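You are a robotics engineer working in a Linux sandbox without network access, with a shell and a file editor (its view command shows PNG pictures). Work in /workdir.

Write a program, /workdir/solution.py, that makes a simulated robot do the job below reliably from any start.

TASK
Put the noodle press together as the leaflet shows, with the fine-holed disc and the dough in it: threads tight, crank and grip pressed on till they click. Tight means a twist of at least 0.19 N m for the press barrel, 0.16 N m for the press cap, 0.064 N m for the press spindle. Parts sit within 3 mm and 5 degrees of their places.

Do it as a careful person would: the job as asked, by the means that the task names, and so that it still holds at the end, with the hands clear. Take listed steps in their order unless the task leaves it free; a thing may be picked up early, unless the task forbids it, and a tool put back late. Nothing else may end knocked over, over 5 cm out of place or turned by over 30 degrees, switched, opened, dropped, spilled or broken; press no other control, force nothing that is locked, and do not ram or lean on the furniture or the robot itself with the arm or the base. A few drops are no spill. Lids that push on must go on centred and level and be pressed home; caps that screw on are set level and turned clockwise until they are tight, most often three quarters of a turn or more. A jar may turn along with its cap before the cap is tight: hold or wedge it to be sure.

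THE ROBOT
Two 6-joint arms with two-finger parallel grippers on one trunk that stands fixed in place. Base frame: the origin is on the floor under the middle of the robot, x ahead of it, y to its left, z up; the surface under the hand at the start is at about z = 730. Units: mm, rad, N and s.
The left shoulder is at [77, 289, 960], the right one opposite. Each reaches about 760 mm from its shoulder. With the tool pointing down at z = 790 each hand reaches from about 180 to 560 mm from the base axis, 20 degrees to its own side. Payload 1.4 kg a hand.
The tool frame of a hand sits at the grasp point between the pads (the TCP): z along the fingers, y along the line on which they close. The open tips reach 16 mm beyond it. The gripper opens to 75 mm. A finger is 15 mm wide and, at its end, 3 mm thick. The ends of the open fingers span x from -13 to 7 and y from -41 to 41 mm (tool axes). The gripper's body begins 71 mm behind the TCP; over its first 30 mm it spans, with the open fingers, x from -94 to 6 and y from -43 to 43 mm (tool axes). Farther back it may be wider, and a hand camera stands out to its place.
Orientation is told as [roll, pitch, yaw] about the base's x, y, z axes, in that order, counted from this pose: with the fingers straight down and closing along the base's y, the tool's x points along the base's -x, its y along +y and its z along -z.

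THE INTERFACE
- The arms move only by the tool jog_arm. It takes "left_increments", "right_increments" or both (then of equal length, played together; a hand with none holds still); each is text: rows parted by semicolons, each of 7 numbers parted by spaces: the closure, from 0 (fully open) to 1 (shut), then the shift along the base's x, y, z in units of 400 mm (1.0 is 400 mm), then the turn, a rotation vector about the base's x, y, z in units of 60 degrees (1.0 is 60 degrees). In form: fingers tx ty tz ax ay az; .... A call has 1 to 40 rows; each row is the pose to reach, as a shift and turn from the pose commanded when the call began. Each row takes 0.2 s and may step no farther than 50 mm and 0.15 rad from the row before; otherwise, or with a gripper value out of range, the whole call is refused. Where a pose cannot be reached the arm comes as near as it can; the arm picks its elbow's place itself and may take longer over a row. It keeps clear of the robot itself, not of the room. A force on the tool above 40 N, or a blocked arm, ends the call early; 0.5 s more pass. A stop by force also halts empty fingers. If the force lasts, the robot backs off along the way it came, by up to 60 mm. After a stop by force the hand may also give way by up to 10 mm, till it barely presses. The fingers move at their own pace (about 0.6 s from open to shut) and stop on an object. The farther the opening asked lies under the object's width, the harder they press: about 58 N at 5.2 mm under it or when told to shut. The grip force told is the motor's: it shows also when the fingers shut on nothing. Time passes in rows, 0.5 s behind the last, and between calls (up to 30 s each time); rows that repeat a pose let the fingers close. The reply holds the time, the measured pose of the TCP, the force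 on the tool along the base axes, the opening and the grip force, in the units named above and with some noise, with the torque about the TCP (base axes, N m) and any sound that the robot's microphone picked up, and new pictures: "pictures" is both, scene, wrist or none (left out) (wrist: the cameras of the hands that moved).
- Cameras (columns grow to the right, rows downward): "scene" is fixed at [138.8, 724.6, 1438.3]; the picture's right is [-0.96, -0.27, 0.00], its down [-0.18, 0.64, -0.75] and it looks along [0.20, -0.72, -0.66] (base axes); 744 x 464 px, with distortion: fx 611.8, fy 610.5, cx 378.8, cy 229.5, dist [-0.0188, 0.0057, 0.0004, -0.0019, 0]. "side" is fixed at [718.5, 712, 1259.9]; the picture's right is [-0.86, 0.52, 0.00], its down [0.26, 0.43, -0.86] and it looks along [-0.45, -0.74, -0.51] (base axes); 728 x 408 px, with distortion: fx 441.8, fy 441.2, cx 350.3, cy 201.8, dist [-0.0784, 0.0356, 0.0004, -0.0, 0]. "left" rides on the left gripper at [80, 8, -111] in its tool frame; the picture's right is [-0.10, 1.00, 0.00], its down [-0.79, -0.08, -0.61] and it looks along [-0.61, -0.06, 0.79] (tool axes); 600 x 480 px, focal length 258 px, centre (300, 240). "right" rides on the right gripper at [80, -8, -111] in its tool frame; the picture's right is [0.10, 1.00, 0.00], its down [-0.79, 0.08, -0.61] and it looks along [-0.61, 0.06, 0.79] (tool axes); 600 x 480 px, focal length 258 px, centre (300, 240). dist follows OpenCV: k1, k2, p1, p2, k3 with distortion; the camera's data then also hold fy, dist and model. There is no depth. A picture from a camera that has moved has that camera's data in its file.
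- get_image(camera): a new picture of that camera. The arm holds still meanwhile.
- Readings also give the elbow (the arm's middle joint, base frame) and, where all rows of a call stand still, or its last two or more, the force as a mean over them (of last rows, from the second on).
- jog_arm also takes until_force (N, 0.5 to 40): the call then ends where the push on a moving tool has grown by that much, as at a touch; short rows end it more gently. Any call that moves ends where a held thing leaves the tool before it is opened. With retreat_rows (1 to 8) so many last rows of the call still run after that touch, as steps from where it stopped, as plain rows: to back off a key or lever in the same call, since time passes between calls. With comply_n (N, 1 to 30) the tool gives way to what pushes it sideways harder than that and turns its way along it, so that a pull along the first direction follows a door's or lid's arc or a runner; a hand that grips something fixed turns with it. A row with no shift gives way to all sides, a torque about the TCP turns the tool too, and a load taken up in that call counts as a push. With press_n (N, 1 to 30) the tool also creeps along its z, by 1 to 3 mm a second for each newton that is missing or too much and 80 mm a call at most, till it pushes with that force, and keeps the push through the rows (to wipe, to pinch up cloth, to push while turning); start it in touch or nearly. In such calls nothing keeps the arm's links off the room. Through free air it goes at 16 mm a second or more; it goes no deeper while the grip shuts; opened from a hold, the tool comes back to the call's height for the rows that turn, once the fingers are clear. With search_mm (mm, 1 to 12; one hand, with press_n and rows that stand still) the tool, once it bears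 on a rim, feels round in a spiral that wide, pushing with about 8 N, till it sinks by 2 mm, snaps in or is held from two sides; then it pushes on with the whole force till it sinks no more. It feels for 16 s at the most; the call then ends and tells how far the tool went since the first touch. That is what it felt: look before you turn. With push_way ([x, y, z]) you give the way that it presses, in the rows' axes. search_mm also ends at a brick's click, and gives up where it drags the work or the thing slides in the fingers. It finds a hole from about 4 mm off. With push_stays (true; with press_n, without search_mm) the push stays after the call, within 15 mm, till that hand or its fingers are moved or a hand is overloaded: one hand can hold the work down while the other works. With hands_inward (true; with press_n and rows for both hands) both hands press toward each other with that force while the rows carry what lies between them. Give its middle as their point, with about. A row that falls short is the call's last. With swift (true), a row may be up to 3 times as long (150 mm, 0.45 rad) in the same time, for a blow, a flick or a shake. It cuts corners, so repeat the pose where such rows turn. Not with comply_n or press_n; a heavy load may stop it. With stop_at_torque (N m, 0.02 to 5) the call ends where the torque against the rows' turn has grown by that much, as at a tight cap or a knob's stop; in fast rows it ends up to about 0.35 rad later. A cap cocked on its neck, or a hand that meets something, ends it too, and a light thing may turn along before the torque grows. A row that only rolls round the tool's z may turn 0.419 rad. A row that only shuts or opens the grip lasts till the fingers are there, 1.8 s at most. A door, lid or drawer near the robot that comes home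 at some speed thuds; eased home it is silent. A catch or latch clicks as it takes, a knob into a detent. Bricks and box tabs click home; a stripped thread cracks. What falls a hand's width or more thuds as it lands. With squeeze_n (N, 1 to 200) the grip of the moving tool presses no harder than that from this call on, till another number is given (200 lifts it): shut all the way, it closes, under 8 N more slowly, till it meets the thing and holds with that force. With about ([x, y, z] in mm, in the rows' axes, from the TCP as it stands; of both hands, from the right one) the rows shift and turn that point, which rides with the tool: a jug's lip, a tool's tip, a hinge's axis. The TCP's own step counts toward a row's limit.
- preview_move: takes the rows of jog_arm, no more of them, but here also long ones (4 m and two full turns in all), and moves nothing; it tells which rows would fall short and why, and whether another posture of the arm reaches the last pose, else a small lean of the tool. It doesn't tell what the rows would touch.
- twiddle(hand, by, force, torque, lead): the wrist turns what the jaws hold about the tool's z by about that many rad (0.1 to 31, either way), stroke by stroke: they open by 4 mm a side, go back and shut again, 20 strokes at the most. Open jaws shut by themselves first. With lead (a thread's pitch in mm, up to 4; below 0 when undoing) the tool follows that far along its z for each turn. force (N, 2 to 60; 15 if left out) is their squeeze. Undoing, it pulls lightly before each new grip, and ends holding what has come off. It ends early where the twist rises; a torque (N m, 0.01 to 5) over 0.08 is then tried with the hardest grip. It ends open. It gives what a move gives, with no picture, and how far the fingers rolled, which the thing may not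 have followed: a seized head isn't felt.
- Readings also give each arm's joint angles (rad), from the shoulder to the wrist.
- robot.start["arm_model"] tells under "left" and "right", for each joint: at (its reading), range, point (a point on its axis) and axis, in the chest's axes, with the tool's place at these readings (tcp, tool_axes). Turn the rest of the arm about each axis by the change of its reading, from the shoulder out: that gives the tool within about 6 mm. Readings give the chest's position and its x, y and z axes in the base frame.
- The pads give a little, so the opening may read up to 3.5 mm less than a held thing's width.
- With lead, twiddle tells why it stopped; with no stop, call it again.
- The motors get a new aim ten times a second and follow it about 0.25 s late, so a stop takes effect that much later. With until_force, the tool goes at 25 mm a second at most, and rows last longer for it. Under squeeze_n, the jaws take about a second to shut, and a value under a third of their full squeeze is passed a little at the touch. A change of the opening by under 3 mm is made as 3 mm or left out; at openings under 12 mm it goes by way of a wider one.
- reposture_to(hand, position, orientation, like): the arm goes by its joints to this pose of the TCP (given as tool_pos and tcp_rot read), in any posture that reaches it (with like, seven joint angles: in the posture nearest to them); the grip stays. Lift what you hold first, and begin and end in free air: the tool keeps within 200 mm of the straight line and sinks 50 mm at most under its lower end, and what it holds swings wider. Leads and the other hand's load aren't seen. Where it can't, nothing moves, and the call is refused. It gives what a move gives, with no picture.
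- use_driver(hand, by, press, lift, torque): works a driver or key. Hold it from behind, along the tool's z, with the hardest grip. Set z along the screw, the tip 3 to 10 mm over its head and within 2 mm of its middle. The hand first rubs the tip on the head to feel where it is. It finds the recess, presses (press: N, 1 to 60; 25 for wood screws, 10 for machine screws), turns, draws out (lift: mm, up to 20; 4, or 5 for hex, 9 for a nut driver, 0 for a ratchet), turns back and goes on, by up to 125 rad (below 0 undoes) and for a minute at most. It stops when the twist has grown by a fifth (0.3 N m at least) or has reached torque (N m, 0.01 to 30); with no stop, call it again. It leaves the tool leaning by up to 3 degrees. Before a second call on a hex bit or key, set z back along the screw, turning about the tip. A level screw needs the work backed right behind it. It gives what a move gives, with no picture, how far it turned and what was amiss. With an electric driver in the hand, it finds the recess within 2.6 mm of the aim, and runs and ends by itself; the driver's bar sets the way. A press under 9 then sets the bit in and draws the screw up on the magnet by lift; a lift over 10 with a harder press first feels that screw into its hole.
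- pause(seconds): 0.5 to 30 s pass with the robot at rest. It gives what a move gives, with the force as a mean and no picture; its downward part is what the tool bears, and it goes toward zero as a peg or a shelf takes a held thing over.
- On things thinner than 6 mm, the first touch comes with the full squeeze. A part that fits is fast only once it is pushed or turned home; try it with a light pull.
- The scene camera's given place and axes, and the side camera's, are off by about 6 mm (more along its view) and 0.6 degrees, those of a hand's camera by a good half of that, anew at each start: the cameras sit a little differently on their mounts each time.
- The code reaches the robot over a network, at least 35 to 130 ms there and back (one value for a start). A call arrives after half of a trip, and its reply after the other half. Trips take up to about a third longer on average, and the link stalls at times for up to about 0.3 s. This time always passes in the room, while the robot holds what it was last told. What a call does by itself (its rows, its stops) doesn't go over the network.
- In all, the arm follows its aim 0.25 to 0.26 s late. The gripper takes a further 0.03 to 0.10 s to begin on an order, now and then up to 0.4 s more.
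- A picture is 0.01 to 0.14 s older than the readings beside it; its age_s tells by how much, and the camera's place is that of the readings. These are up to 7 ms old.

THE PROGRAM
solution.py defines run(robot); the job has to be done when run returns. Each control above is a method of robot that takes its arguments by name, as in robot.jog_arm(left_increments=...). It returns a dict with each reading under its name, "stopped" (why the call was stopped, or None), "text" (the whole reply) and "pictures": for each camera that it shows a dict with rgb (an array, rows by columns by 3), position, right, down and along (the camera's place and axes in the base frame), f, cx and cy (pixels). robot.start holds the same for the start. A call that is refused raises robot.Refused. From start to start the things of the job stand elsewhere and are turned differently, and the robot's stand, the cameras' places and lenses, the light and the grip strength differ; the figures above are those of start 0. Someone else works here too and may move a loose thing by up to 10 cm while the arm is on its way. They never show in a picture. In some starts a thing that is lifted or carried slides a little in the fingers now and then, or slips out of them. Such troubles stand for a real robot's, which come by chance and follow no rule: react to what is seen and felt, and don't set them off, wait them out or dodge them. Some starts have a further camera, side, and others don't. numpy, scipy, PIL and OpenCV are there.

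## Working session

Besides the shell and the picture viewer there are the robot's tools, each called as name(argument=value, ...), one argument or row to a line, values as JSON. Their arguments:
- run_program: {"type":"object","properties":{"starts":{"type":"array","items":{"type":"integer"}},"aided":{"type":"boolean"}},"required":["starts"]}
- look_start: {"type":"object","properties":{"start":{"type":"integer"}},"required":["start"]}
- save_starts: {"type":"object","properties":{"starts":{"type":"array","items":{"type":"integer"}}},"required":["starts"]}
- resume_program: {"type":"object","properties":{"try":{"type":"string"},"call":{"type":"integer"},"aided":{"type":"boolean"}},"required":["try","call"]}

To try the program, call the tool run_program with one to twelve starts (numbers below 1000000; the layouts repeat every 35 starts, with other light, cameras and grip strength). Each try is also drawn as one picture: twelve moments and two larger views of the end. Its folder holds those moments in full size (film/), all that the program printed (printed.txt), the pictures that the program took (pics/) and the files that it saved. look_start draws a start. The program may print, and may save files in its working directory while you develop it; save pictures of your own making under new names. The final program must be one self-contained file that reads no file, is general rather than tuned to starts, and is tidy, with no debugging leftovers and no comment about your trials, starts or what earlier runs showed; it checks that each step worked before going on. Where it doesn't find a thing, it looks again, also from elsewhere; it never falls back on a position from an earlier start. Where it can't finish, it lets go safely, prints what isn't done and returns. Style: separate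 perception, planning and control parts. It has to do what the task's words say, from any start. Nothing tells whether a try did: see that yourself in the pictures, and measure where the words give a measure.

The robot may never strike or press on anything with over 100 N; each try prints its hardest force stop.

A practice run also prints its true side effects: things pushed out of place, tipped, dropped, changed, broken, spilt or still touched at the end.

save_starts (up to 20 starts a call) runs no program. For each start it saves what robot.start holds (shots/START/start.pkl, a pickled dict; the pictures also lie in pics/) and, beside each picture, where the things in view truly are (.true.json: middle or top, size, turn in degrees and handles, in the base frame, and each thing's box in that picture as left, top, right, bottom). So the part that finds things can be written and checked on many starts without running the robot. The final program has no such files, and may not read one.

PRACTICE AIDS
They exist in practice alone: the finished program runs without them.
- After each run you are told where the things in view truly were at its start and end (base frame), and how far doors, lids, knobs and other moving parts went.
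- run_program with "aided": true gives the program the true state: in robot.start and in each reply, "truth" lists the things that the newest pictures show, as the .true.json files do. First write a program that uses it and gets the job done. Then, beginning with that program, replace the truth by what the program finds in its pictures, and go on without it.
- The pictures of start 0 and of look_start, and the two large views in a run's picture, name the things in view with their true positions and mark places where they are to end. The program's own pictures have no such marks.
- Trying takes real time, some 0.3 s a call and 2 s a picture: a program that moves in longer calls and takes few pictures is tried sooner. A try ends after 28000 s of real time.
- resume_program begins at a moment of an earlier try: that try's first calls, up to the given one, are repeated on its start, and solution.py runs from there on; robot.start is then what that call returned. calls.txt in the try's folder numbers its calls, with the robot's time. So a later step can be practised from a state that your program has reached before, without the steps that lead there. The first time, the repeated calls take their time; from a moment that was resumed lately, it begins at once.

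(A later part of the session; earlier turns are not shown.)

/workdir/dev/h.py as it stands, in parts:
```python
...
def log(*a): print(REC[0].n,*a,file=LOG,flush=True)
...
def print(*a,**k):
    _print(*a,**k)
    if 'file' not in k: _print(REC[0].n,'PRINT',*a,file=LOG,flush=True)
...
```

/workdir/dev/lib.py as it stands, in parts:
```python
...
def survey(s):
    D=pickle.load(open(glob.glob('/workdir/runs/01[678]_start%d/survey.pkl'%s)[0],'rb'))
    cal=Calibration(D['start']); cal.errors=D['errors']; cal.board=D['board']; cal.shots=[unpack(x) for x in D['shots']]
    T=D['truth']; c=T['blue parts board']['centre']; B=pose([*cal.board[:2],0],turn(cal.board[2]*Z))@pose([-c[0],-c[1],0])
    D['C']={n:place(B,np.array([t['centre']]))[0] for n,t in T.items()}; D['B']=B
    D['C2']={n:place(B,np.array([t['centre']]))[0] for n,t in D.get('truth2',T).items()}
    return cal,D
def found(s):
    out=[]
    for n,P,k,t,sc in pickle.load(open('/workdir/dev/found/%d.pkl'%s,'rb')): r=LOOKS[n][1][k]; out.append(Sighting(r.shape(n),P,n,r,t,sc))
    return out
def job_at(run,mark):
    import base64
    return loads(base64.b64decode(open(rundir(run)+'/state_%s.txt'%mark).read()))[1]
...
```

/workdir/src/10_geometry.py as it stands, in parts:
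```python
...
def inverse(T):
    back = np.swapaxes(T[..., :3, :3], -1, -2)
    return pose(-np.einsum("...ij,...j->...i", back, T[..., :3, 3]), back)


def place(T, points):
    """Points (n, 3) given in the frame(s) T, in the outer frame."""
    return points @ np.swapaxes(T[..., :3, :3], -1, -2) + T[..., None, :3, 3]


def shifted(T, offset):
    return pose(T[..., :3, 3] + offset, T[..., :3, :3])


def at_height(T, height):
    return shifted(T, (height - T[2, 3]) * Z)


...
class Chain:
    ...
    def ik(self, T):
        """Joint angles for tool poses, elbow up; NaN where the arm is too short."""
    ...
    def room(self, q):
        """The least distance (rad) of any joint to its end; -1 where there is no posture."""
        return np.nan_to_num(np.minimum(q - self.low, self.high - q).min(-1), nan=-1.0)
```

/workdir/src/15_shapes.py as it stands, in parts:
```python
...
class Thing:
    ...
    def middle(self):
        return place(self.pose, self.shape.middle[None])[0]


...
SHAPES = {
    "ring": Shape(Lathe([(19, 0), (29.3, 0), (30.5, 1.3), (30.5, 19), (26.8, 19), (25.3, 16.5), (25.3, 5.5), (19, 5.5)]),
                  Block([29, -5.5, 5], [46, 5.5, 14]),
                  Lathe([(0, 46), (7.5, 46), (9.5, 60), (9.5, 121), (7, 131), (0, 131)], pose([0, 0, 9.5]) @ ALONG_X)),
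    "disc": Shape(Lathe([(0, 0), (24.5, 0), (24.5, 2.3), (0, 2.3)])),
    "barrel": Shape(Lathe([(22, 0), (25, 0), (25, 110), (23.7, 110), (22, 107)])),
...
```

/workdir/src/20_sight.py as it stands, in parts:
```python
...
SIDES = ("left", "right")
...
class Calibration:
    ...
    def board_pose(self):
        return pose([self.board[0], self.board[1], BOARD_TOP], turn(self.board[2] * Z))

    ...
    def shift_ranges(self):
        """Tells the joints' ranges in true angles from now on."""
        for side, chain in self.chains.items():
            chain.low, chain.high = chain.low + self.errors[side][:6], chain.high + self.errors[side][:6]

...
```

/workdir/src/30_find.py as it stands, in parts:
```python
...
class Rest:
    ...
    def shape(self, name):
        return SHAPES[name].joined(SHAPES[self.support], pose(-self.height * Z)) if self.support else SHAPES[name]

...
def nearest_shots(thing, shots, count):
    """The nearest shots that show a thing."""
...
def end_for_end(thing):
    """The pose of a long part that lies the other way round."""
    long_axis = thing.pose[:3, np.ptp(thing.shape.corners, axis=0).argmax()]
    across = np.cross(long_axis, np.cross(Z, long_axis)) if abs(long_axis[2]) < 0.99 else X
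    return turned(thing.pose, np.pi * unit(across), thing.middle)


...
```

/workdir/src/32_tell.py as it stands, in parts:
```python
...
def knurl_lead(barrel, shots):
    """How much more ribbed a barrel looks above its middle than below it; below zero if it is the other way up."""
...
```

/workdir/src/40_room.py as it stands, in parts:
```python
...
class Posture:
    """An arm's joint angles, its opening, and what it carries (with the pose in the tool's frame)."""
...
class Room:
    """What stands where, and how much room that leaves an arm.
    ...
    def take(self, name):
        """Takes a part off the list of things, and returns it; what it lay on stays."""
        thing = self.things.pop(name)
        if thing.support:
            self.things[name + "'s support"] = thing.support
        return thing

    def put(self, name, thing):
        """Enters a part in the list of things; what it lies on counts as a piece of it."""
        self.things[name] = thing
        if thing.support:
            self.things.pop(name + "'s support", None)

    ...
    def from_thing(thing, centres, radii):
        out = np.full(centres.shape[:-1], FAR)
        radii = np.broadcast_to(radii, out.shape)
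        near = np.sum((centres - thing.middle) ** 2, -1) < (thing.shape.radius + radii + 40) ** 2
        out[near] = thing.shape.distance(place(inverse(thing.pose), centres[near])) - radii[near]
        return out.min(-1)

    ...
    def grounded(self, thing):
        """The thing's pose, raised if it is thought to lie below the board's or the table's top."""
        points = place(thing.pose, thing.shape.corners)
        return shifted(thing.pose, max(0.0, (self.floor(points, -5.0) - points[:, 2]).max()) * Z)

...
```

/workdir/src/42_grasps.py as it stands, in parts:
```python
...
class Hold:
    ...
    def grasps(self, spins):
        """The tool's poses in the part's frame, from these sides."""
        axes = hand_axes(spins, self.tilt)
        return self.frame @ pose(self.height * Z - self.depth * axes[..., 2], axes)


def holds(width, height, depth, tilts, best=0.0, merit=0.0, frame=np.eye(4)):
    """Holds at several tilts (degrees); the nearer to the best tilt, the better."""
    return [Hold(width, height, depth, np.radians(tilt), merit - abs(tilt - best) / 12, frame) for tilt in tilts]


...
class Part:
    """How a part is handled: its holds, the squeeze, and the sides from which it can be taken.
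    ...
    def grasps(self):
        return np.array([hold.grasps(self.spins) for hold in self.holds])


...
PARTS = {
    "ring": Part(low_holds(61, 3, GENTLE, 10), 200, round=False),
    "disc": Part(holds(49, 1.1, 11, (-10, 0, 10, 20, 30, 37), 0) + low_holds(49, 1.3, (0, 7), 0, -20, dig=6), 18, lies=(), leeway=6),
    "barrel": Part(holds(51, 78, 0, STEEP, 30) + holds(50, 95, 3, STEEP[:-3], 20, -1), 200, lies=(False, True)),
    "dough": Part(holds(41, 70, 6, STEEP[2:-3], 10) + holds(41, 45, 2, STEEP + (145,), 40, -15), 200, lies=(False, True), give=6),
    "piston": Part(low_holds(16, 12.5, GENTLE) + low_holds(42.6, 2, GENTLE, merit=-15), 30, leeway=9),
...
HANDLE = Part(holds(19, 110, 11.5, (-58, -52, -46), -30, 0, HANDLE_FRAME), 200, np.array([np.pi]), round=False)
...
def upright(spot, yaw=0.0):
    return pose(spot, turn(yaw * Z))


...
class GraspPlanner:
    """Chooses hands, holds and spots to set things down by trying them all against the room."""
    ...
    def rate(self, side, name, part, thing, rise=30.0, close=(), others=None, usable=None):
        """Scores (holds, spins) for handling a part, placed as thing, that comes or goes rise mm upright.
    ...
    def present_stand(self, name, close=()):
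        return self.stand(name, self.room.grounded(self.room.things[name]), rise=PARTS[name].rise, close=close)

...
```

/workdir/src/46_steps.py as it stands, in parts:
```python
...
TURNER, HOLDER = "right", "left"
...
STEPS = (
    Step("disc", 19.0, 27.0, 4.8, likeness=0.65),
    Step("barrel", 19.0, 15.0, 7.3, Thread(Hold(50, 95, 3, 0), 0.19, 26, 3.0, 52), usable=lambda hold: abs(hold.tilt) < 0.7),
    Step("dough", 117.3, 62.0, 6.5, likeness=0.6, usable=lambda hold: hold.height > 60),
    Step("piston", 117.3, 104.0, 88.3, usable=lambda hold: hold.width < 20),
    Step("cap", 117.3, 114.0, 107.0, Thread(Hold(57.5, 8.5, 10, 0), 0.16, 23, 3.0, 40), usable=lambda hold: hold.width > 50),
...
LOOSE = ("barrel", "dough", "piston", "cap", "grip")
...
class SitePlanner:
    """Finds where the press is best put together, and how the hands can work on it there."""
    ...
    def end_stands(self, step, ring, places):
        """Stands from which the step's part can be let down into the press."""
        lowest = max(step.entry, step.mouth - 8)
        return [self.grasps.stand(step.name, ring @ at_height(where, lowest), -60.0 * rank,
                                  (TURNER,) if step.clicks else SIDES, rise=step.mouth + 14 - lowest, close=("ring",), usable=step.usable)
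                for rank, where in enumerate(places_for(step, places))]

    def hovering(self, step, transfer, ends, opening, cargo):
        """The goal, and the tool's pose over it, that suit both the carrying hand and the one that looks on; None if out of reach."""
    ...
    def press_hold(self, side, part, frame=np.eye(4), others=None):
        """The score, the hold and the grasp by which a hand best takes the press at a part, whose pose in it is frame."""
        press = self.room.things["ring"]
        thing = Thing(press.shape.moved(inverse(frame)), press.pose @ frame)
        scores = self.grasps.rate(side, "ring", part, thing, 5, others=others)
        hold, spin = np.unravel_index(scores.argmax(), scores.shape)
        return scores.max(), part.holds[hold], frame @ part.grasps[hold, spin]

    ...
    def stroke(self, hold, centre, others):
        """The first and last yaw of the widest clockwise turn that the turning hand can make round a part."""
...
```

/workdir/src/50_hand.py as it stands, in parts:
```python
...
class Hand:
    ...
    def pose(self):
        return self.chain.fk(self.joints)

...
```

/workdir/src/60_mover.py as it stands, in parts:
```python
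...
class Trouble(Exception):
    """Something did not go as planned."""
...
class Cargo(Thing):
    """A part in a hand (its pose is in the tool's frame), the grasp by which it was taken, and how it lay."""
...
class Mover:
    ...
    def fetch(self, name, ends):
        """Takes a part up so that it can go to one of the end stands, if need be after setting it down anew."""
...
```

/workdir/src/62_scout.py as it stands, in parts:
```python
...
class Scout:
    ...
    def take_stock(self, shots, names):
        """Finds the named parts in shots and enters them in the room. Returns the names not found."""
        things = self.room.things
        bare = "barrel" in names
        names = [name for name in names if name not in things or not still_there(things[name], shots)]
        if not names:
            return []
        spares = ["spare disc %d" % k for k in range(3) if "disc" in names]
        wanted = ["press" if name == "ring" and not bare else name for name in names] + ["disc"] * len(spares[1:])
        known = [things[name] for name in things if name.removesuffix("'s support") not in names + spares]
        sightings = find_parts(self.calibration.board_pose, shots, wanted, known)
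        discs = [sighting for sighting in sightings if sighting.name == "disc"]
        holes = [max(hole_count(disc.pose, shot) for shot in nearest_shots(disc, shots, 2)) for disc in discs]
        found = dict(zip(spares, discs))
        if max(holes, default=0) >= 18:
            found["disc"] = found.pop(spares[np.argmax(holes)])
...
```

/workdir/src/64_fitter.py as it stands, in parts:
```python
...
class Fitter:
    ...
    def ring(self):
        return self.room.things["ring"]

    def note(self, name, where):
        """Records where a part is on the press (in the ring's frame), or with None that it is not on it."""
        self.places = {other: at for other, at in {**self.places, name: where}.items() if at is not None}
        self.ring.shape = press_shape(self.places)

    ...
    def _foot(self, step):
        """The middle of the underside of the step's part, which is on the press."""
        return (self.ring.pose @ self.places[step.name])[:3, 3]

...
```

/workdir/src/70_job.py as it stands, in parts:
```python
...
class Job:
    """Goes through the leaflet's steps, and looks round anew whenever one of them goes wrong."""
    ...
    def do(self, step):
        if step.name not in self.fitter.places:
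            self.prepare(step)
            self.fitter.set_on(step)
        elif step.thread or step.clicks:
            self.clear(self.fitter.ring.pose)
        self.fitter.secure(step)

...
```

View /workdir/dev/v/a.jpg

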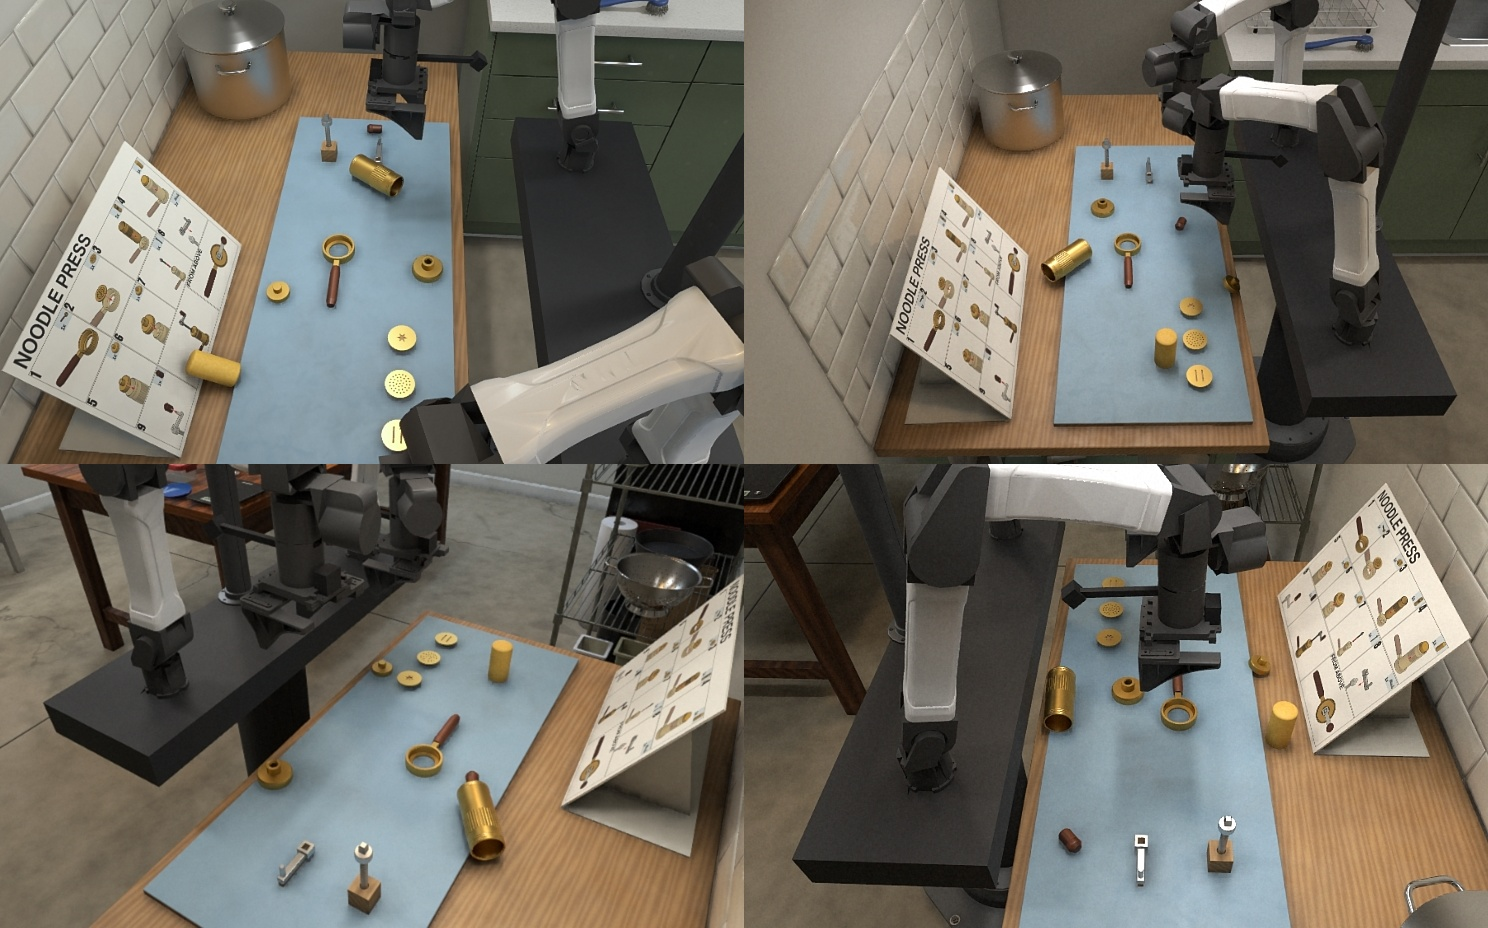

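```bash
cd /workdir; cat src/10_geometry.py; cat src/50_hand.py; grep -l "sites\.\|SitePlanner" dev/*.py
```

```text
# =============================================================================
# Geometry
# =============================================================================

X, Y, Z = np.eye(3)
FINGERS_DOWN = np.diag([-1.0, 1.0, -1.0])


def unit(v):
    v = np.asarray(v, float)
    return v / (np.linalg.norm(v, axis=-1, keepdims=True) + 1e-12)


def wrap(angle, period=2 * np.pi):
    return (angle + period / 2) % period - period / 2


def turn(vector):
    """Rotation matrices for rotation vectors (any leading shape)."""
    v = np.asarray(vector, float)
    angle = np.linalg.norm(v, axis=-1)[..., None, None]
    k = np.zeros(v.shape[:-1] + (3, 3))
    k[..., 2, 1], k[..., 0, 2], k[..., 1, 0] = np.moveaxis(unit(v), -1, 0)
    k -= np.swapaxes(k, -1, -2).copy()
    return np.eye(3) + np.sin(angle) * k + (1 - np.cos(angle)) * (k @ k)


def turn_vector(rotation):
    return Rotation.from_matrix(rotation).as_rotvec()


def turn_onto(a, b):
    """The smallest rotation that takes direction a to direction b."""
    a, b = unit(a), unit(b)
    axis = np.cross(a, b)
    if np.linalg.norm(axis) < 1e-9:
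        axis = np.cross(a, X if abs(a[0]) < 0.9 else Y)
    return turn(unit(axis) * angle_between(a, b))


def angle_between(a, b):
    return float(np.arccos(np.clip(unit(a) @ unit(b), -1, 1)))


def heading(v):
    return np.arctan2(v[..., 1], v[..., 0])


def level(angle):
    """The horizontal direction with this heading."""
    return np.stack([np.cos(angle), np.sin(angle), np.zeros_like(angle)], -1)


def pose(position=(0, 0, 0), rotation=np.eye(3)):
    position = np.asarray(position, float)
    out = np.zeros(np.broadcast_shapes(position.shape[:-1], rotation.shape[:-2]) + (4, 4))
    out[..., :3, :3], out[..., :3, 3], out[..., 3, 3] = rotation, position, 1
    return out


def inverse(T):
    back = np.swapaxes(T[..., :3, :3], -1, -2)
    return pose(-np.einsum("...ij,...j->...i", back, T[..., :3, 3]), back)


def place(T, points):
    """Points (n, 3) given in the frame(s) T, in the outer frame."""
    return points @ np.swapaxes(T[..., :3, :3], -1, -2) + T[..., None, :3, 3]


def shifted(T, offset):
    return pose(T[..., :3, 3] + offset, T[..., :3, :3])


def at_height(T, height):
    return shifted(T, (height - T[2, 3]) * Z)


def turned(T, vector, about):
    """The pose T turned about a point of the outer frame."""
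    rotation = turn(vector)
    return pose(about - rotation @ np.asarray(about, float), rotation) @ T


def nudged(T, step):
    """The pose T after a shift and turn (6 numbers) in its own axes."""
    return T @ pose(step[..., :3], turn(step[..., 3:]))


def blend(A, B, shares):
    """Poses on the straight way from A to B."""
    shares = np.asarray(shares, float)[:, None]
    spin = turn(shares * turn_vector(B[:3, :3] @ A[:3, :3].T))
    return pose(A[:3, 3] + shares * (B[:3, 3] - A[:3, 3]), spin @ A[:3, :3])


def gap(A, B):
    """Distance and angle between two poses."""
    return (float(np.linalg.norm(A[:3, 3] - B[:3, 3])),
            float(np.linalg.norm(turn_vector(A[:3, :3] @ B[:3, :3].T))))


def unspun(T, like):
    """The pose T, spun about its own z to be as near as it can to another."""
    return pose(T[:3, 3], turn_onto(like[:3, 2], T[:3, 2]) @ like[:3, :3])


def hand_axes(yaw, pitch=0.0):
    """Tool axes with the fingers leaning by pitch toward the heading yaw, jaws level."""
    yaw, pitch = np.broadcast_arrays(np.asarray(yaw, float), np.asarray(pitch, float))
    return turn(yaw[..., None] * Z) @ turn(-pitch[..., None] * Y) @ FINGERS_DOWN


class Chain:
    """Forward and inverse kinematics of one arm, from the robot's description of it."""

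    MOVING = [0, 1, 3, 4, 5, 6]
    LINK_KG = np.array([0.0, 1.4, 1.0, 0.45, 0.35, 0.7])

    def __init__(self, start, side):
        model = start["arm_model"][side]
        chest = np.array(start["chest position"])
        self.zero = np.array(model["at"])[self.MOVING]
        self.low, self.high = np.array(model["range"])[self.MOVING].T
        self.points = np.array(model["point"])[self.MOVING] + chest
        self.axes = unit(np.array(model["axis"])[self.MOVING])
        tool_axes = Rotation.from_matrix(np.array(model["tool_axes"]).T).as_matrix()
        self.tool = pose(np.array(model["tcp"]) + chest, tool_axes)
        self.base = self.points[0]
        along = (self.points[4] - self.points[5]) @ self.axes[5]
        self.wrist = self.points[5] + along * self.axes[5]

    def links(self, q):
        """How each link has moved from the described posture: (..., 6, 4, 4)."""
        spin = turn((np.asarray(q) - self.zero)[..., None] * self.axes)
        out = pose(self.points - np.einsum("...ij,...j->...i", spin, self.points), spin)
        for j in range(1, 6):
            out[..., j, :, :] = out[..., j - 1, :, :] @ out[..., j, :, :]
        return out

    def fk(self, q):
        return self.links(q)[..., 5, :, :] @ self.tool

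    def joints(self, q):
        """A point on each joint's axis, the axes, and the tool's pose."""
        links = self.links(q)
        spin = links[..., :3, :3]
        return (np.einsum("...ij,...j->...i", spin, self.points) + links[..., :3, 3],
                np.einsum("...ij,...j->...i", spin, self.axes), links[..., 5, :, :] @ self.tool)

    def torques(self, q, force, point):
        """The joints' torques (N m) from a force that acts at a point."""
        points, axes, _ = self.joints(q)
        return 1e-3 * np.cross(axes, point - points) @ force

    def gravity(self, q):
        """The joints' torques (N m) from the arm's own weight."""
        points, axes, tool = self.joints(q)
        ends = np.concatenate([points[..., 1:, :], (points[..., 5, :] + 60 * tool[..., :3, 2])[..., None, :]], -2)
        weights = 9.81 * self.LINK_KG
        moment = np.cumsum((weights[:, None] * (points + ends) / 2)[..., ::-1, :], -2)[..., ::-1, :]
        carried = np.cumsum(weights[::-1])[::-1]
        return 1e-3 * np.sum(axes * np.cross(moment - carried[..., None] * points, -Z), -1)

    def ik(self, T):
        """Joint angles for tool poses, elbow up; NaN where the arm is too short."""
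        def about(axis, a, b):
            return np.arctan2(np.cross(a, b) @ axis, np.sum(a * b, -1) - (a @ axis) * (b @ axis))

        def rotated(axis, angle, v):
            return np.einsum("...ij,...j->...i", turn(angle[..., None] * axis), v)

        def in_range(j, angle):
            middle = (self.low[j] + self.high[j]) / 2 - self.zero[j]
            return middle + wrap(angle - middle)

        a, p = self.axes, self.points
        n = a[1]
        motion = T @ inverse(self.tool)
        wrist = place(motion, self.wrist[None])[..., 0, :]
        t1 = in_range(0, about(a[0], self.wrist - p[0], wrist - p[0]))
        wrist = p[0] + rotated(a[0], -t1, wrist - p[0])
        rest = turn(-t1[..., None] * a[0]) @ motion[..., :3, :3]
        roll_axis = rest @ a[5]
        peak = np.arctan2(n @ np.cross(a[4], a[5]), n @ a[5])
        t5 = peak - np.sign(peak) * np.arccos(np.clip(roll_axis @ n, -1, 1))
        pitch = about(n, rotated(a[4], t5, a[5]), roll_axis)
        roll = turn(-t5[..., None] * a[4]) @ turn(-pitch[..., None] * n) @ rest
        t6 = in_range(5, about(a[5], a[4], roll @ a[4]))
        reach = wrist - rotated(n, pitch, self.wrist - p[3]) - p[1]
        upper, fore = p[2] - p[1], p[3] - p[2]
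        bend = about(n, upper, fore)
        lu, lf = np.linalg.norm(upper), np.linalg.norm(fore)
        with np.errstate(invalid="ignore"):
            t3 = np.arccos((np.sum(reach ** 2, -1) - lu ** 2 - lf ** 2) / (2 * lu * lf)) - bend
        t2 = about(n, upper + rotated(n, t3, fore), reach)
        return self.zero + np.stack([t1, t2, t3, in_range(3, pitch - t2 - t3), t5, t6], -1)

    def room(self, q):
        """The least distance (rad) of any joint to its end; -1 where there is no posture."""
        return np.nan_to_num(np.minimum(q - self.low, self.high - q).min(-1), nan=-1.0)
# =============================================================================
# Control: moving one hand
# =============================================================================

class Hand:
    """An arm with its gripper and camera, moved in terms of where the tool truly is.

    Friction makes each joint rest a dead band behind its command; lead is how far the command is ahead
    of the joint, and play the way that the joint moved last.
    """

    DEAD_BAND = np.array([5, 15.5, 9.5, 12, 7.5, 8.5]) * 1e-3
    STIFFNESS = np.array([75, 75, 75, 20, 20, 20.0])
    IDLE, RUN_UP = 7e-4, 0.018
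    ROW_SHIFT, ROW_TURN, MOST_ROWS = 45.0, 0.14, 40

    def __init__(self, robot, side, calibration):
        self.robot, self.side, self.calibration = robot, side, calibration
        self.chain = calibration.chains[side]
        self.lead, self.play = np.zeros(6), np.zeros(6)
        self.closure, self.hold, self.cargo, self.fell_short = 0.0, None, None, False
        self.read(robot.start)

    def read(self, reply):
        self.reply, self.fell_short = reply, False
        self.q = np.array(reply[self.side + "_joint angles"])[Chain.MOVING]
        finer = self.chain.ik(read_pose(reply, self.side))
        if np.all(np.abs(finer - self.q) < 0.01):
            self.q = (self.q + finer) / 2
        self.opening, self.pinch = reply[self.side + "_grip_width"], reply[self.side + "_gripper_force"]
        self.force = np.array(reply[self.side + "_ft_force"])
        self.torque = np.array(reply[self.side + "_wrist_torque"])

    @property
    def joints(self):
        return self.q + self.calibration.bend(self.side, self.q, self.play)

    @property
    def pose(self):
        return self.chain.fk(self.joints)

    @property
    def posture(self):
        return Posture(self.joints, self.opening, self.cargo)

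    @property
    def hindered(self):
        """Whether some row of the last move was out of reach."""
        return "out of reach" in self.reply["text"]

    @property
    def heard_click(self):
        """Whether the microphone picked up a catch during the last move."""
        sounds = self.reply["text"].partition("heard:")[2]
        return "snap" in sounds or "click" in sounds

    def shot(self):
        picture = self.robot.get_image(camera=self.side)["pictures"][self.side]
        shot = Shot(self.side, picture, self.q, self.play, self.opening)
        shot.mask_hand(self.calibration.mount(self.side))
        self.calibration.locate(shot)
        shot.mask_platform()
        return shot

    def jog(self, commands, closure=None, **options):
        """Sends commanded poses (as the motors read them), one a row."""
        self.closure = self.closure if closure is None else closure
        start = self.chain.fk(self.q + self.lead)
        rows = np.c_[np.full(len(commands), self.closure), (commands[:, :3, 3] - start[:3, 3]) / 400,
                     turn_vector(commands[:, :3, :3] @ start[:3, :3].T) / np.radians(60)]
        text = ";".join(" ".join("%.6f" % value for value in row) for row in rows)
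        reply = self.robot.jog_arm(**{self.side + "_increments": text, "pictures": "none", **options})
        self.read(reply)
        return reply

    def stay(self, rows, closure=None, **options):
        """Rows that stand still, for the fingers or for pressing."""
        return self.jog(np.tile(self.chain.fk(self.q + self.lead), (rows, 1, 1)), closure, **options)

    def follow(self, path, closure=None, rest=0, touch=False, **options):
        """Goes through true joint angles, one a row. Returns the last reply; early, if it was stopped.

        With touch, what the joints fall short by counts as pressing on something and not as sag.
        """
        path = list(path)
        limits = np.array([self.ROW_SHIFT, self.ROW_TURN]) * (3 if options.get("swift") else 1)
        while True:
            true, q, lead, play, run = self.joints, self.q, self.lead, self.play, np.zeros(6)
            commands = [self.chain.fk(q + lead)]
            while path and len(commands) < self.MOST_ROWS - 6 - rest:
                target = path.pop(0)
                moving = np.abs(target - true) > self.IDLE
                way = np.where(moving, np.sign(target - true), play)
                run = np.where(way == play, run, 0) + moving * np.abs(target - true)
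                true, play = np.where(moving, target, true), way
                q = np.where(moving, true - self.calibration.bend(self.side, true, play), q)
                lead = np.where(moving, play * self.DEAD_BAND, lead)
                command = self.chain.fk(q + lead)
                count = int(max(np.divide(gap(commands[-1], command), limits))) + 1
                commands += list(blend(commands[-1], command, np.arange(1, count + 1) / count))
            extra = {} if not path else {"pictures": "none"}
            reply = self.jog(np.array(commands[1:] + commands[-1:] * (0 if path else rest)), closure, **{**options, **extra})
            self.play, self.lead = play, lead + q - self.q
            if not touch:
                self.lead = np.where(run > 0.008, lead, np.clip(self.lead, -1.4 * self.DEAD_BAND, 1.4 * self.DEAD_BAND))
            self.fell_short = self.hindered and max(np.divide(gap(self.pose, self.chain.fk(true)), (14, 0.08))) > 1
            if reply["stopped"] or self.fell_short:
                self.lead = np.zeros(6)
                return reply
            if not path:
                return reply

    def line(self, target, speed=30.0, start=None):
        """Joint angles on the straight way to a pose, speed mm apart at most."""
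        start = self.pose if start is None else start
        distance, angle = gap(start, target)
        count = int(max(distance, 300 * angle) / speed) + 1
        return self.chain.ik(blend(start, target, np.arange(1, count + 1) / count))

    def move(self, target, speed=30.0, **options):
        return self.follow(self.line(target, speed), **options)

    def settle(self, target, point=np.zeros(3), within=0.6, tries=3):
        """Brings a point of the tool's frame exactly to where the target pose has it, from above.

        Small steps stick and slip, so every joint takes a short run-up each time.
        """
        goal = self.chain.ik(target)
        travel = goal - self.chain.ik(shifted(target, 9 * Z))
        way = np.where(travel < 0, -1.0, 1.0)
        run = way * np.maximum(np.abs(travel), self.RUN_UP)
        for attempt in range(tries):
            self.follow([(self.joints + goal - run) / 2] * (gap(self.pose, target)[0] > 15) + [goal - run] * 2
                        + [goal - run * share for share in (2 / 3, 1 / 3, 0)])
            miss = (place(self.pose, point[None]) - place(target, point[None]))[0]
            if self.reply["stopped"] or (np.hypot(miss[0], miss[1]) < within * (1 + 0.1 * attempt) and abs(miss[2]) < 3 * within):
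                break

    def set_jaws(self, opening, squeeze=200.0, rows=2):
        return self.stay(rows, 1 - opening / FULL_OPENING, squeeze_n=squeeze)

    def swing(self, centre, angle, sink=0.0, stride=0.2, **options):
        """Turns the tool by an angle about the upright line through centre, and lowers it meanwhile."""
        start = self.pose
        shares = np.linspace(0, 1, int(abs(angle) / stride) + 2)
        tools = np.array([shifted(turned(start, share * angle * Z, centre), -share * sink * Z) for share in shares])
        return self.follow(self.chain.ik(tools), swift=True, **options)

    def push(self, anchor, force, point):
        """Lets the arm, whose motors would rest at anchor, bear on what it touches with a force at a point."""
        torques = self.chain.torques(self.joints, force, point)
        command = anchor + torques / self.STIFFNESS + np.clip(torques / 0.3, -1, 1) * self.DEAD_BAND
        start = self.q + self.lead
        count = int(np.abs(command - start).max() / 0.03) + 2
        reply = self.jog(self.chain.fk(np.vstack([np.linspace(start, command, count + 1)[1:], command])))
        self.lead = np.zeros(6) if reply["stopped"] else command - self.q
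        return reply

    def relax(self):
        """Commands the joints to where they are, so that the arm bears on nothing."""
        return self.push(self.q, np.zeros(3), np.zeros(3))
dev/h.py
dev/mem.py
dev/p1.py
dev/sol_033.py
```

```bash
cd /workdir; cat dev/p1.py | head -40; cat > dev/t1.py <<'E'
import sys; sys.path.insert(0,'/workdir/dev')
from lib import *
for run,mark in [('035_start2','dough'),('035_start3','barrel'),('035_start9','barrel'),('035_start32','barrel')]:
    job=job_at(run,mark); room=job.room
    if mark=='barrel': room.things.pop('ring'); room.things.pop('disc',None)
    t=room.things[mark]; print(run,mark,t.middle,t.pose[:3,2])
    L=82 if mark=='dough' else 110
    H=[h for hh in (12,25,40,55,70,85,98) if hh<L-8 for d in (0,6,11) for h in holds(41 if mark=='dough' else 51,hh,d,range(-180,180,10),merit=0)]
    for h in H: h.merit=0
    part=Part(H,200,np.radians(np.arange(0,360,7.5)))
    for side in SIDES:
        sc=job.grasps.rate(side,mark,part,Thing(t.shape,room.grounded(t)))
        out=[]
        for h in np.argsort(-sc.max(1))[:400]:
            if np.isfinite(sc[h].max()):
                tool=t.pose@part.grasps[h,sc[h].argmax()]; q=room.chains[side].ik(tool)
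                out.append('h%d d%d t%d:%d(q%.2f)'%(H[h].height,H[h].depth,round(np.degrees(H[h].tilt)),sc[h].max(),q[2]))
        print('  ',side,len(out),' '.join(out[:14]))
print(room.chains['left'].low,room.chains['left'].high)
E
OMP_NUM_THREADS=1 python3 dev/t1.py
```

```text
from lib import *
def setup(s):
    cal,D=survey(s); room=Room(cal); gp=GraspPlanner(room); room.postures=dict(gp.parked); F=found(s)
    discs=[f for f in F if f.name=='disc']; fine=min(discs,key=lambda f:np.linalg.norm(f.middle-D['C']['fine-holed disc']))
    for k,f in enumerate(F):
        if f.name=='barrel' and knurl_lead(f.pose,nearest_shots(f,cal.shots,4))<0: f.pose=end_for_end(f)
        room.things[f.name if f.name!='disc' or f is fine else 'disc %d'%k]=f
    return cal,room,gp,SitePlanner(room,gp)
if __name__=='__main__':
  for s in map(int,sys.argv[1:]):
    cal,room,gp,sp=setup(s); t0=time.time(); (P,b),w=sp.site(STEPS[1:])
    print(s,cal.board[:2].round(),'%.0fs'%(time.time()-t0),int(w),b,P[:2,3].round(),'yaw %.0f'%np.degrees(heading(P[:3,0])),'reach %.0f'%np.linalg.norm((P[:3,3]-room.chains['right'].base)[:2]),'foot %.0f'%room.footing(Thing(SHAPES['ring'],P),('ring',)),flush=True)
035_start2 dough [687.18 139.5  764.69] [0.85 0.02 0.52]
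   left 18 h25 d11 t100:16(q1.03) h40 d11 t110:15(q1.17) h25 d11 t110:15(q1.27) h12 d11 t100:15(q1.07) h40 d6 t110:14(q1.14) h25 d6 t100:14(q1.00) h12 d6 t100:14(q1.04) h55 d11 t110:14(q1.06) h25 d6 t110:14(q1.24) h12 d0 t100:13(q1.00) h40 d11 t100:11(q0.89) h25 d0 t100:11(q0.88) h40 d6 t100:7(q0.76) h12 d11 t90:5(q0.75)
   right 0 
035_start3 barrel [594.17  25.77 765.11] [ 0.71  0.71 -0.  ]
   left 172 h12 d11 t100:14(q1.03) h12 d11 t-90:14(q1.12) h98 d11 t110:14(q1.17) h40 d11 t110:14(q1.07) h12 d11 t-100:14(q1.15) h25 d11 t-100:14(q1.14) h40 d11 t-100:14(q1.12) h25 d11 t110:14(q1.11) h12 d11 t110:14(q1.13) h55 d11 t110:14(q1.03) h25 d11 t100:14(q1.26) h40 d11 t100:14(q1.22) h55 d11 t100:14(q1.17) h70 d11 t100:14(q1.12)
   right 52 h40 d11 t130:16(q1.11) h25 d11 t130:16(q1.23) h12 d11 t130:16(q1.33) h55 d11 t140:16(q1.29) h40 d11 t140:16(q1.40) h25 d11 t140:16(q1.49) h12 d11 t140:16(q1.57) h12 d11 t120:16(q1.05) h55 d11 t130:16(q1.04) h55 d6 t140:16(q1.26) h40 d6 t140:16(q1.37) h40 d6 t130:16(q1.08) h25 d6 t140:16(q1.47) h25 d6 t130:16(q1.21)
035_start9 barrel [ 583.96 -219.14  765.75] [ 0.56 -0.83  0.01]
   left 4 h12 d11 t140:8(q0.75) h12 d6 t140:3(q0.69) h25 d11 t140:-36(q0.49) h12 d0 t140:-37(q0.49)
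   right 207 h25 d11 t100:16(q1.09) h12 d11 t100:16(q1.14) h55 d11 t110:16(q1.15) h40 d11 t110:15(q1.19) h25 d11 t110:15(q1.23) h12 d11 t110:15(q1.27) h25 d11 t120:15(q1.08) h70 d11 t100:15(q1.18) h12 d11 t120:15(q1.10) h40 d11 t120:15(q1.04) h70 d11 t110:15(q1.09) h55 d11 t100:15(q1.24) h40 d11 t90:15(q1.11) h25 d11 t90:15(q1.18)
035_start32 barrel [207.05 -72.49 766.86] [-0.07  1.   -0.  ]
   left 28 h12 d11 t-80:12(q1.20) h25 d11 t-80:12(q1.18) h12 d11 t-70:12(q1.41) h40 d11 t-80:12(q1.28) h25 d11 t-70:11(q1.48) h12 d11 t-60:11(q1.68) h55 d11 t-80:11(q1.37) h25 d11 t-60:11(q1.74) h40 d11 t-70:11(q1.56) h70 d11 t-80:11(q1.46) h40 d11 t-60:11(q1.81) h55 d11 t-70:11(q1.64) h12 d6 t-80:11(q1.20) h70 d11 t-70:10(q1.71)
   right 57 h12 d11 t90:12(q2.04) h25 d11 t90:12(q1.89) h12 d11 t100:12(q2.16) h25 d11 t100:12(q2.01) h40 d11 t90:12(q1.83) h12 d11 t110:12(q2.27) h40 d11 t100:12(q1.97) h25 d11 t110:12(q2.12) h55 d11 t90:12(q1.78) h12 d11 t120:12(q2.37) h40 d11 t110:11(q2.09) h55 d11 t100:11(q1.92) h25 d11 t120:11(q2.36) h12 d11 t130:11(q2.47)
[-2.61 -1.51  0.01 -1.52  0.02 -2.01] [3.   2.08 3.03 1.56 3.09 2.1 ]
```

```bash
cd /workdir; cat > dev/dry.py <<'E'
# dry run of all planning on surveyed layouts: dry.py seed layouts...
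from lib import *
def setup(s,seed):
    cal,D=survey(s); cal.shift_ranges(); F=found(s); rng=np.random.default_rng(seed*100+s)
    discs=[f for f in F if f.name=='disc']; fine=min(discs,key=lambda f:np.linalg.norm(f.middle-D['C']['fine-holed disc']))
    things={}
    for k,f in enumerate(F):
        if f.name=='barrel' and knurl_lead(f.pose,nearest_shots(f,cal.shots,4))<0: f.pose=end_for_end(f)
        if f.name=='dough' and f.pose[2,2]<-0.1: f.pose=end_for_end(f)
        things[f.name if f.name!='disc' or f is fine else 'spare disc %d'%k]=f
    cal.shots=[]
    if seed:
        B=cal.board_pose; cal.board=cal.board+rng.normal(0,[8,10,0.02])*(1 if seed<10 else 2); M=cal.board_pose@inverse(B)
        for t in things.values(): t.pose=M@t.pose
    job=Job.__new__(Job); job.room=room=Room(cal); job.grasps=GraspPlanner(room); room.postures=dict(job.grasps.parked); room.things=things
    job.sites=SitePlanner(room,job.grasps); job.steps,job.site=list(STEPS),None
    return job,rng
class DryMover(Mover):
    def __init__(s,job,rng): s.room,s.planner,s.rng,s.log=job.room,job.grasps,rng,[]; s.hands={k:None for k in SIDES}
    def park(s,*a): pass
    def pick(s,name,t):
        class H: pass
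        h=H(); h.side=t.side; h.opening=t.hold.width
        h.cargo=Cargo(SHAPES[name],inverse(t.grasp),name,t.grasp,s.room.take(name))
        s.log.append('%s:%s%d/%d/%d'%(name[:3],t.side[0],round(np.degrees(t.hold.tilt)),t.hold.height,t.hold.depth) if name in LOOSE else name[:3]+t.side[0]); return h
    def set_down(s,h,thing,release):
        thing.pose=shifted(thing.pose,s.rng.normal(0,[3,3,0])); s.room.put(h.cargo.name,thing)
class DryFitter(Fitter):
    def set_on(s,step):
        ends=s.sites.end_stands(step,s.ring.pose,s.places)
        hand,t=s.mover.fetch(step.name,ends)
        plan=s.sites.hovering(step,t,ends,hand.opening,hand.cargo)
        if plan is None: raise Trouble('no hovering '+step.name)
        s.note(step.name,at_height(inverse(s.ring.pose)@plan[0],step.seat))
        if step.name=='spindle': s.note('spindle',upright(step.seat*Z,s.mover.rng.uniform(0,1.57)))
    def secure(s,step):
        if step.thread or step.name=='grip':
            score,hold,grasp=s.sites.press_hold(HOLDER,HANDLE)
            if not np.isfinite(score): raise Trouble('no handle hold '+step.name)
            others=Posture(s.room.chains[HOLDER].ik(s.ring.pose@grasp),hold.jaws)
            if step.thread:
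                a,b=s.sites.stroke(step.thread.hold,s._foot(step),others)
                if a-b<1.2: s.mover.log.append('STROKE %.1f'%(a-b))
            elif not np.isfinite(s.sites.press_hold(TURNER,PARTS['crank'],s.places['crank'],others)[0]): raise Trouble('no hub hold')
def dry(s,seed):
    job,rng=setup(s,seed); job.mover=DryMover(job,rng); job.fitter=DryFitter(job.mover,None,job.sites); t0=time.time(); res='ok'
    try:
        for step in STEPS: job.do(step)
    except Trouble as e: res='FAIL %s: %s'%(step.name,e)
    except Exception as e: res='CRASH %s: %r'%(step.name,e)
    print(seed,s,'%.0fs'%(time.time()-t0),res,'|',' '.join(job.mover.log),flush=True); return job
if __name__=='__main__':
    for s in map(int,sys.argv[2:]): dry(s,int(sys.argv[1]))
E
cd dev; export OMP_NUM_THREADS=1; (python3 dry.py 0 $(seq 0 2 34) > /tmp/d0.txt 2>&1 &  python3 dry.py 0 $(seq 1 2 33) > /tmp/d1.txt 2>&1; wait); cat /tmp/d0.txt /tmp/d1.txt | sort -k2 -n | cut -c1-260
```

```text
Still running in the background as job /tmp/bash_jobs.1000/83fda7a2bde0 (pid 21648).
```

```bash
cat /tmp/d0.txt /tmp/d1.txt | sort -k2 -n | cut -c1-220
```

```text
0 0 45s ok | disr rinr bar:r-45/78/0 bar:l35/78/0 dou:l35/70/6 pis:l30/21/10 cap:r-15/10/10 spir crar gri:r100/19/10 gri:r55/19/10
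0 1 42s ok | rinl disl bar:r55/95/3 bar:l35/78/0 dou:r0/70/6 pis:l20/20/10 cap:r0/8/10 spir crar gri:r55/19/10 gri:r35/19/10
0 2 38s FAIL dough: no hand can bring the dough to its place | disr rinr bar:r-45/95/3 bar:r35/78/0
0 3 50s FAIL barrel: no hand can bring the barrel to its place | disl rinr
0 4 32s ok | disr rinr bar:r70/78/0 bar:l35/78/0 dou:l45/70/6 pis:l40/21/10 cap:r0/8/10 spir crar gri:r55/19/10
0 5 33s ok | rinr disl bar:r55/78/0 bar:l35/78/0 dou:r20/70/6 pis:l40/21/10 cap:l40/11/10 spir crar gri:r-45/19/10
0 6 65s ok | disl rinr bar:r85/78/0 bar:r45/78/0 bar:l35/78/0 gri:r-85/19/10 dou:r20/70/6 pis:l30/21/10 cap:r0/8/10 spir crar gri:r-55/19/10 gri:r55/19/10
0 7 39s ok | rinr disl bar:r-45/78/0 bar:r35/78/0 dou:l35/70/6 pis:l40/21/10 cap:r0/8/10 spir crar gri:r100/19/10 gri:r55/19/10
0 8 66s FAIL grip: no hand can bring the grip to its place | disl rinr bar:r55/78/0 bar:l35/78/0 dou:r20/70/6 pis:l48/21/10 cap:r0/8/10 spir crar
0 9 54s FAIL barrel: no hand can bring the barrel to its place | rinr disr
0 10 13s CRASH disc: ValueError('attempt to get argmax of an empty sequence') | 
0 11 86s FAIL dough: no hand can bring the dough to its place | bar:r100/78/0 rinr disl bar:r100/78/0 bar:l-35/95/3
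0 12 51s ok | dou:r20/70/6 rinr disl bar:r130/78/0 bar:l-35/95/3 dou:r20/70/6 pis:l30/21/10 cap:r0/8/10 spir crar gri:r70/19/10 gri:r55/19/10
0 13 32s ok | rinr disl bar:r-45/78/0 bar:r35/78/0 cap:r0/8/10 dou:r45/70/6 pis:l40/21/10 cap:r0/8/10 spir crar gri:r55/19/10
0 14 59s FAIL barrel: no hand can bring the barrel to its place | dou:l20/70/6 rinr disr
0 15 50s ok | disr rinr bar:r-35/95/3 dou:r35/70/6 pis:l30/21/10 cap:r0/8/10 spir crar gri:r100/19/10 gri:r55/19/10
0 16 36s ok | dou:l20/70/6 rinr disl bar:r-45/78/0 bar:r35/78/0 dou:l35/70/6 pis:r0/18/10 cap:l48/11/10 spir crar gri:r55/19/10
0 17 62s ok | bar:r85/78/0 rinr disl bar:r70/78/0 bar:l35/78/0 dou:r20/70/6 pis:l20/20/10 cap:r0/8/10 spir crar gri:r-85/19/10 gri:r55/19/10
0 18 52s ok | disl rinr bar:r-85/95/3 bar:r-35/95/3 cap:r0/8/10 dou:l45/70/6 pis:l40/21/10 cap:r0/8/10 spir crar gri:l-45/19/10 gri:r35/19/10
0 19 52s ok | rinr disl bar:r-35/95/3 STROKE 1.1 dou:l20/70/6 pis:l10/19/10 cap:r0/8/10 spir crar gri:r85/19/10 gri:r55/19/10
0 20 31s ok | disl rinr bar:l55/78/0 bar:r35/78/0 dou:r45/70/6 pis:r0/18/10 cap:r0/8/10 spir crar gri:r-35/19/10
0 21 36s FAIL piston: no hand can bring the piston to its place | rinr disl bar:r-35/95/3 dou:r20/70/6
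0 22 58s ok | rinr disl bar:l130/78/0 bar:r-35/95/3 dou:l35/70/6 pis:r0/18/10 cap:r20/10/10 spir crar gri:r-85/19/10 gri:r55/19/10
```

```bash
cat /tmp/d0.txt /tmp/d1.txt | sort -k2 -n | tail -12 | cut -c1-220; cd /workdir/dev; cat > t1.py <<'E'
from dry import *
for s,name in [(8,'grip'),(11,'dough'),(14,'barrel'),(21,'piston'),(23,'dough'),(27,'dough'),(31,'dough')]:
    job,_=setup(s,0); room=job.room; t=room.things[name]
    print(s,name,t.middle,t.pose[:3,2],'on board',place(inverse(room.calibration.board_pose),t.middle[None])[0], 'best',job.grasps.present_stand(name).best)
    print('    near',[(n,round(float(room.from_thing(o,place(t.pose,t.shape.corners),0.0)))) for n,o in room.things.items() if n!=name and room.from_thing(o,place(t.pose,t.shape.corners),0.0)<50])
E
OMP_NUM_THREADS=1 python3 t1.py
```

```text
0 23 70s FAIL dough: no hand can bring the dough to its place | gri:r-85/19/10 disr rinr bar:r55/78/0 bar:l35/78/0 pis:l0/18/10
0 24 46s FAIL grip: no hand can bring the grip to its place | bar:r70/78/0 rinr disr bar:r35/78/0 dou:r35/70/6 pis:l40/21/10 cap:r0/8/10 spir crar
0 25 34s ok | rinr disr bar:r-35/95/3 dou:r45/70/6 pis:r40/21/10 cap:r0/8/10 spir crar gri:r-45/19/10
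0 26 54s ok | rinr disl bar:r45/78/0 bar:r20/95/3 dou:l20/70/6 pis:r0/18/10 cap:l20/10/10 spir crar gri:r85/19/10 gri:r55/19/10
0 27 45s FAIL dough: no hand can bring the dough to its place | disr rinr bar:r130/78/0 bar:r55/78/0 bar:l35/78/0
0 28 16s CRASH disc: ValueError('attempt to get argmax of an empty sequence') | 
0 29 40s ok | rinr disr bar:r100/78/0 bar:r55/78/0 bar:l35/78/0 dou:l35/70/6 pis:r0/18/10 cap:r20/10/10 spir crar gri:r-45/19/10
0 30 46s ok | dou:l20/70/6 disl rinl bar:r-45/78/0 bar:l35/78/0 dou:l20/70/6 pis:l20/20/10 cap:r0/8/10 spir crar gri:l55/19/10 gri:r45/19/10
0 31 66s FAIL dough: no hand can bring the dough to its place | rinr disr bar:r85/78/0 bar:r55/78/0 bar:l35/78/0
0 32 57s FAIL barrel: no hand can bring the barrel to its place | disr rinr
0 33 44s ok | rinr disr bar:r-70/78/0 bar:r35/78/0 dou:l45/70/6 pis:l40/21/10 cap:r0/8/10 spir crar gri:r85/19/10 gri:r55/19/10
0 34 38s ok | disl rinl bar:r70/78/0 bar:l35/78/0 dou:l35/70/6 pis:l20/20/10 cap:r0/8/10 spir crar gri:r55/19/10
8 grip [ 568.19 -304.31  751.85] [-0.47  0.88  0.  ] on board [ 132.71 -293.12    9.85] best -inf
    near [('spindle', 10)]
11 dough [635.16  94.9  769.75] [0.75 0.04 0.67] on board [223.78  84.57  27.75] best -inf
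    near []
14 barrel [609.79 -27.53 764.41] [ 0.96  0.15 -0.23] on board [187.68  96.5   22.41] best -inf
    near []
21 piston [607.68 220.44 748.85] [0.6  0.02 0.8 ] on board [189.61 222.87   6.85] best -inf
    near []
23 dough [636.24  77.66 758.64] [0.96 0.06 0.27] on board [218.68 155.97  16.64] best -inf
    near []
27 dough [692.58  28.89 755.31] [ 0.99 -0.03  0.12] on board [220.07 175.89  13.31] best -inf
    near []
31 dough [639.15 -22.58 751.35] [ 1.   -0.01  0.01] on board [221.61 106.58   9.35] best -inf
    near []
```

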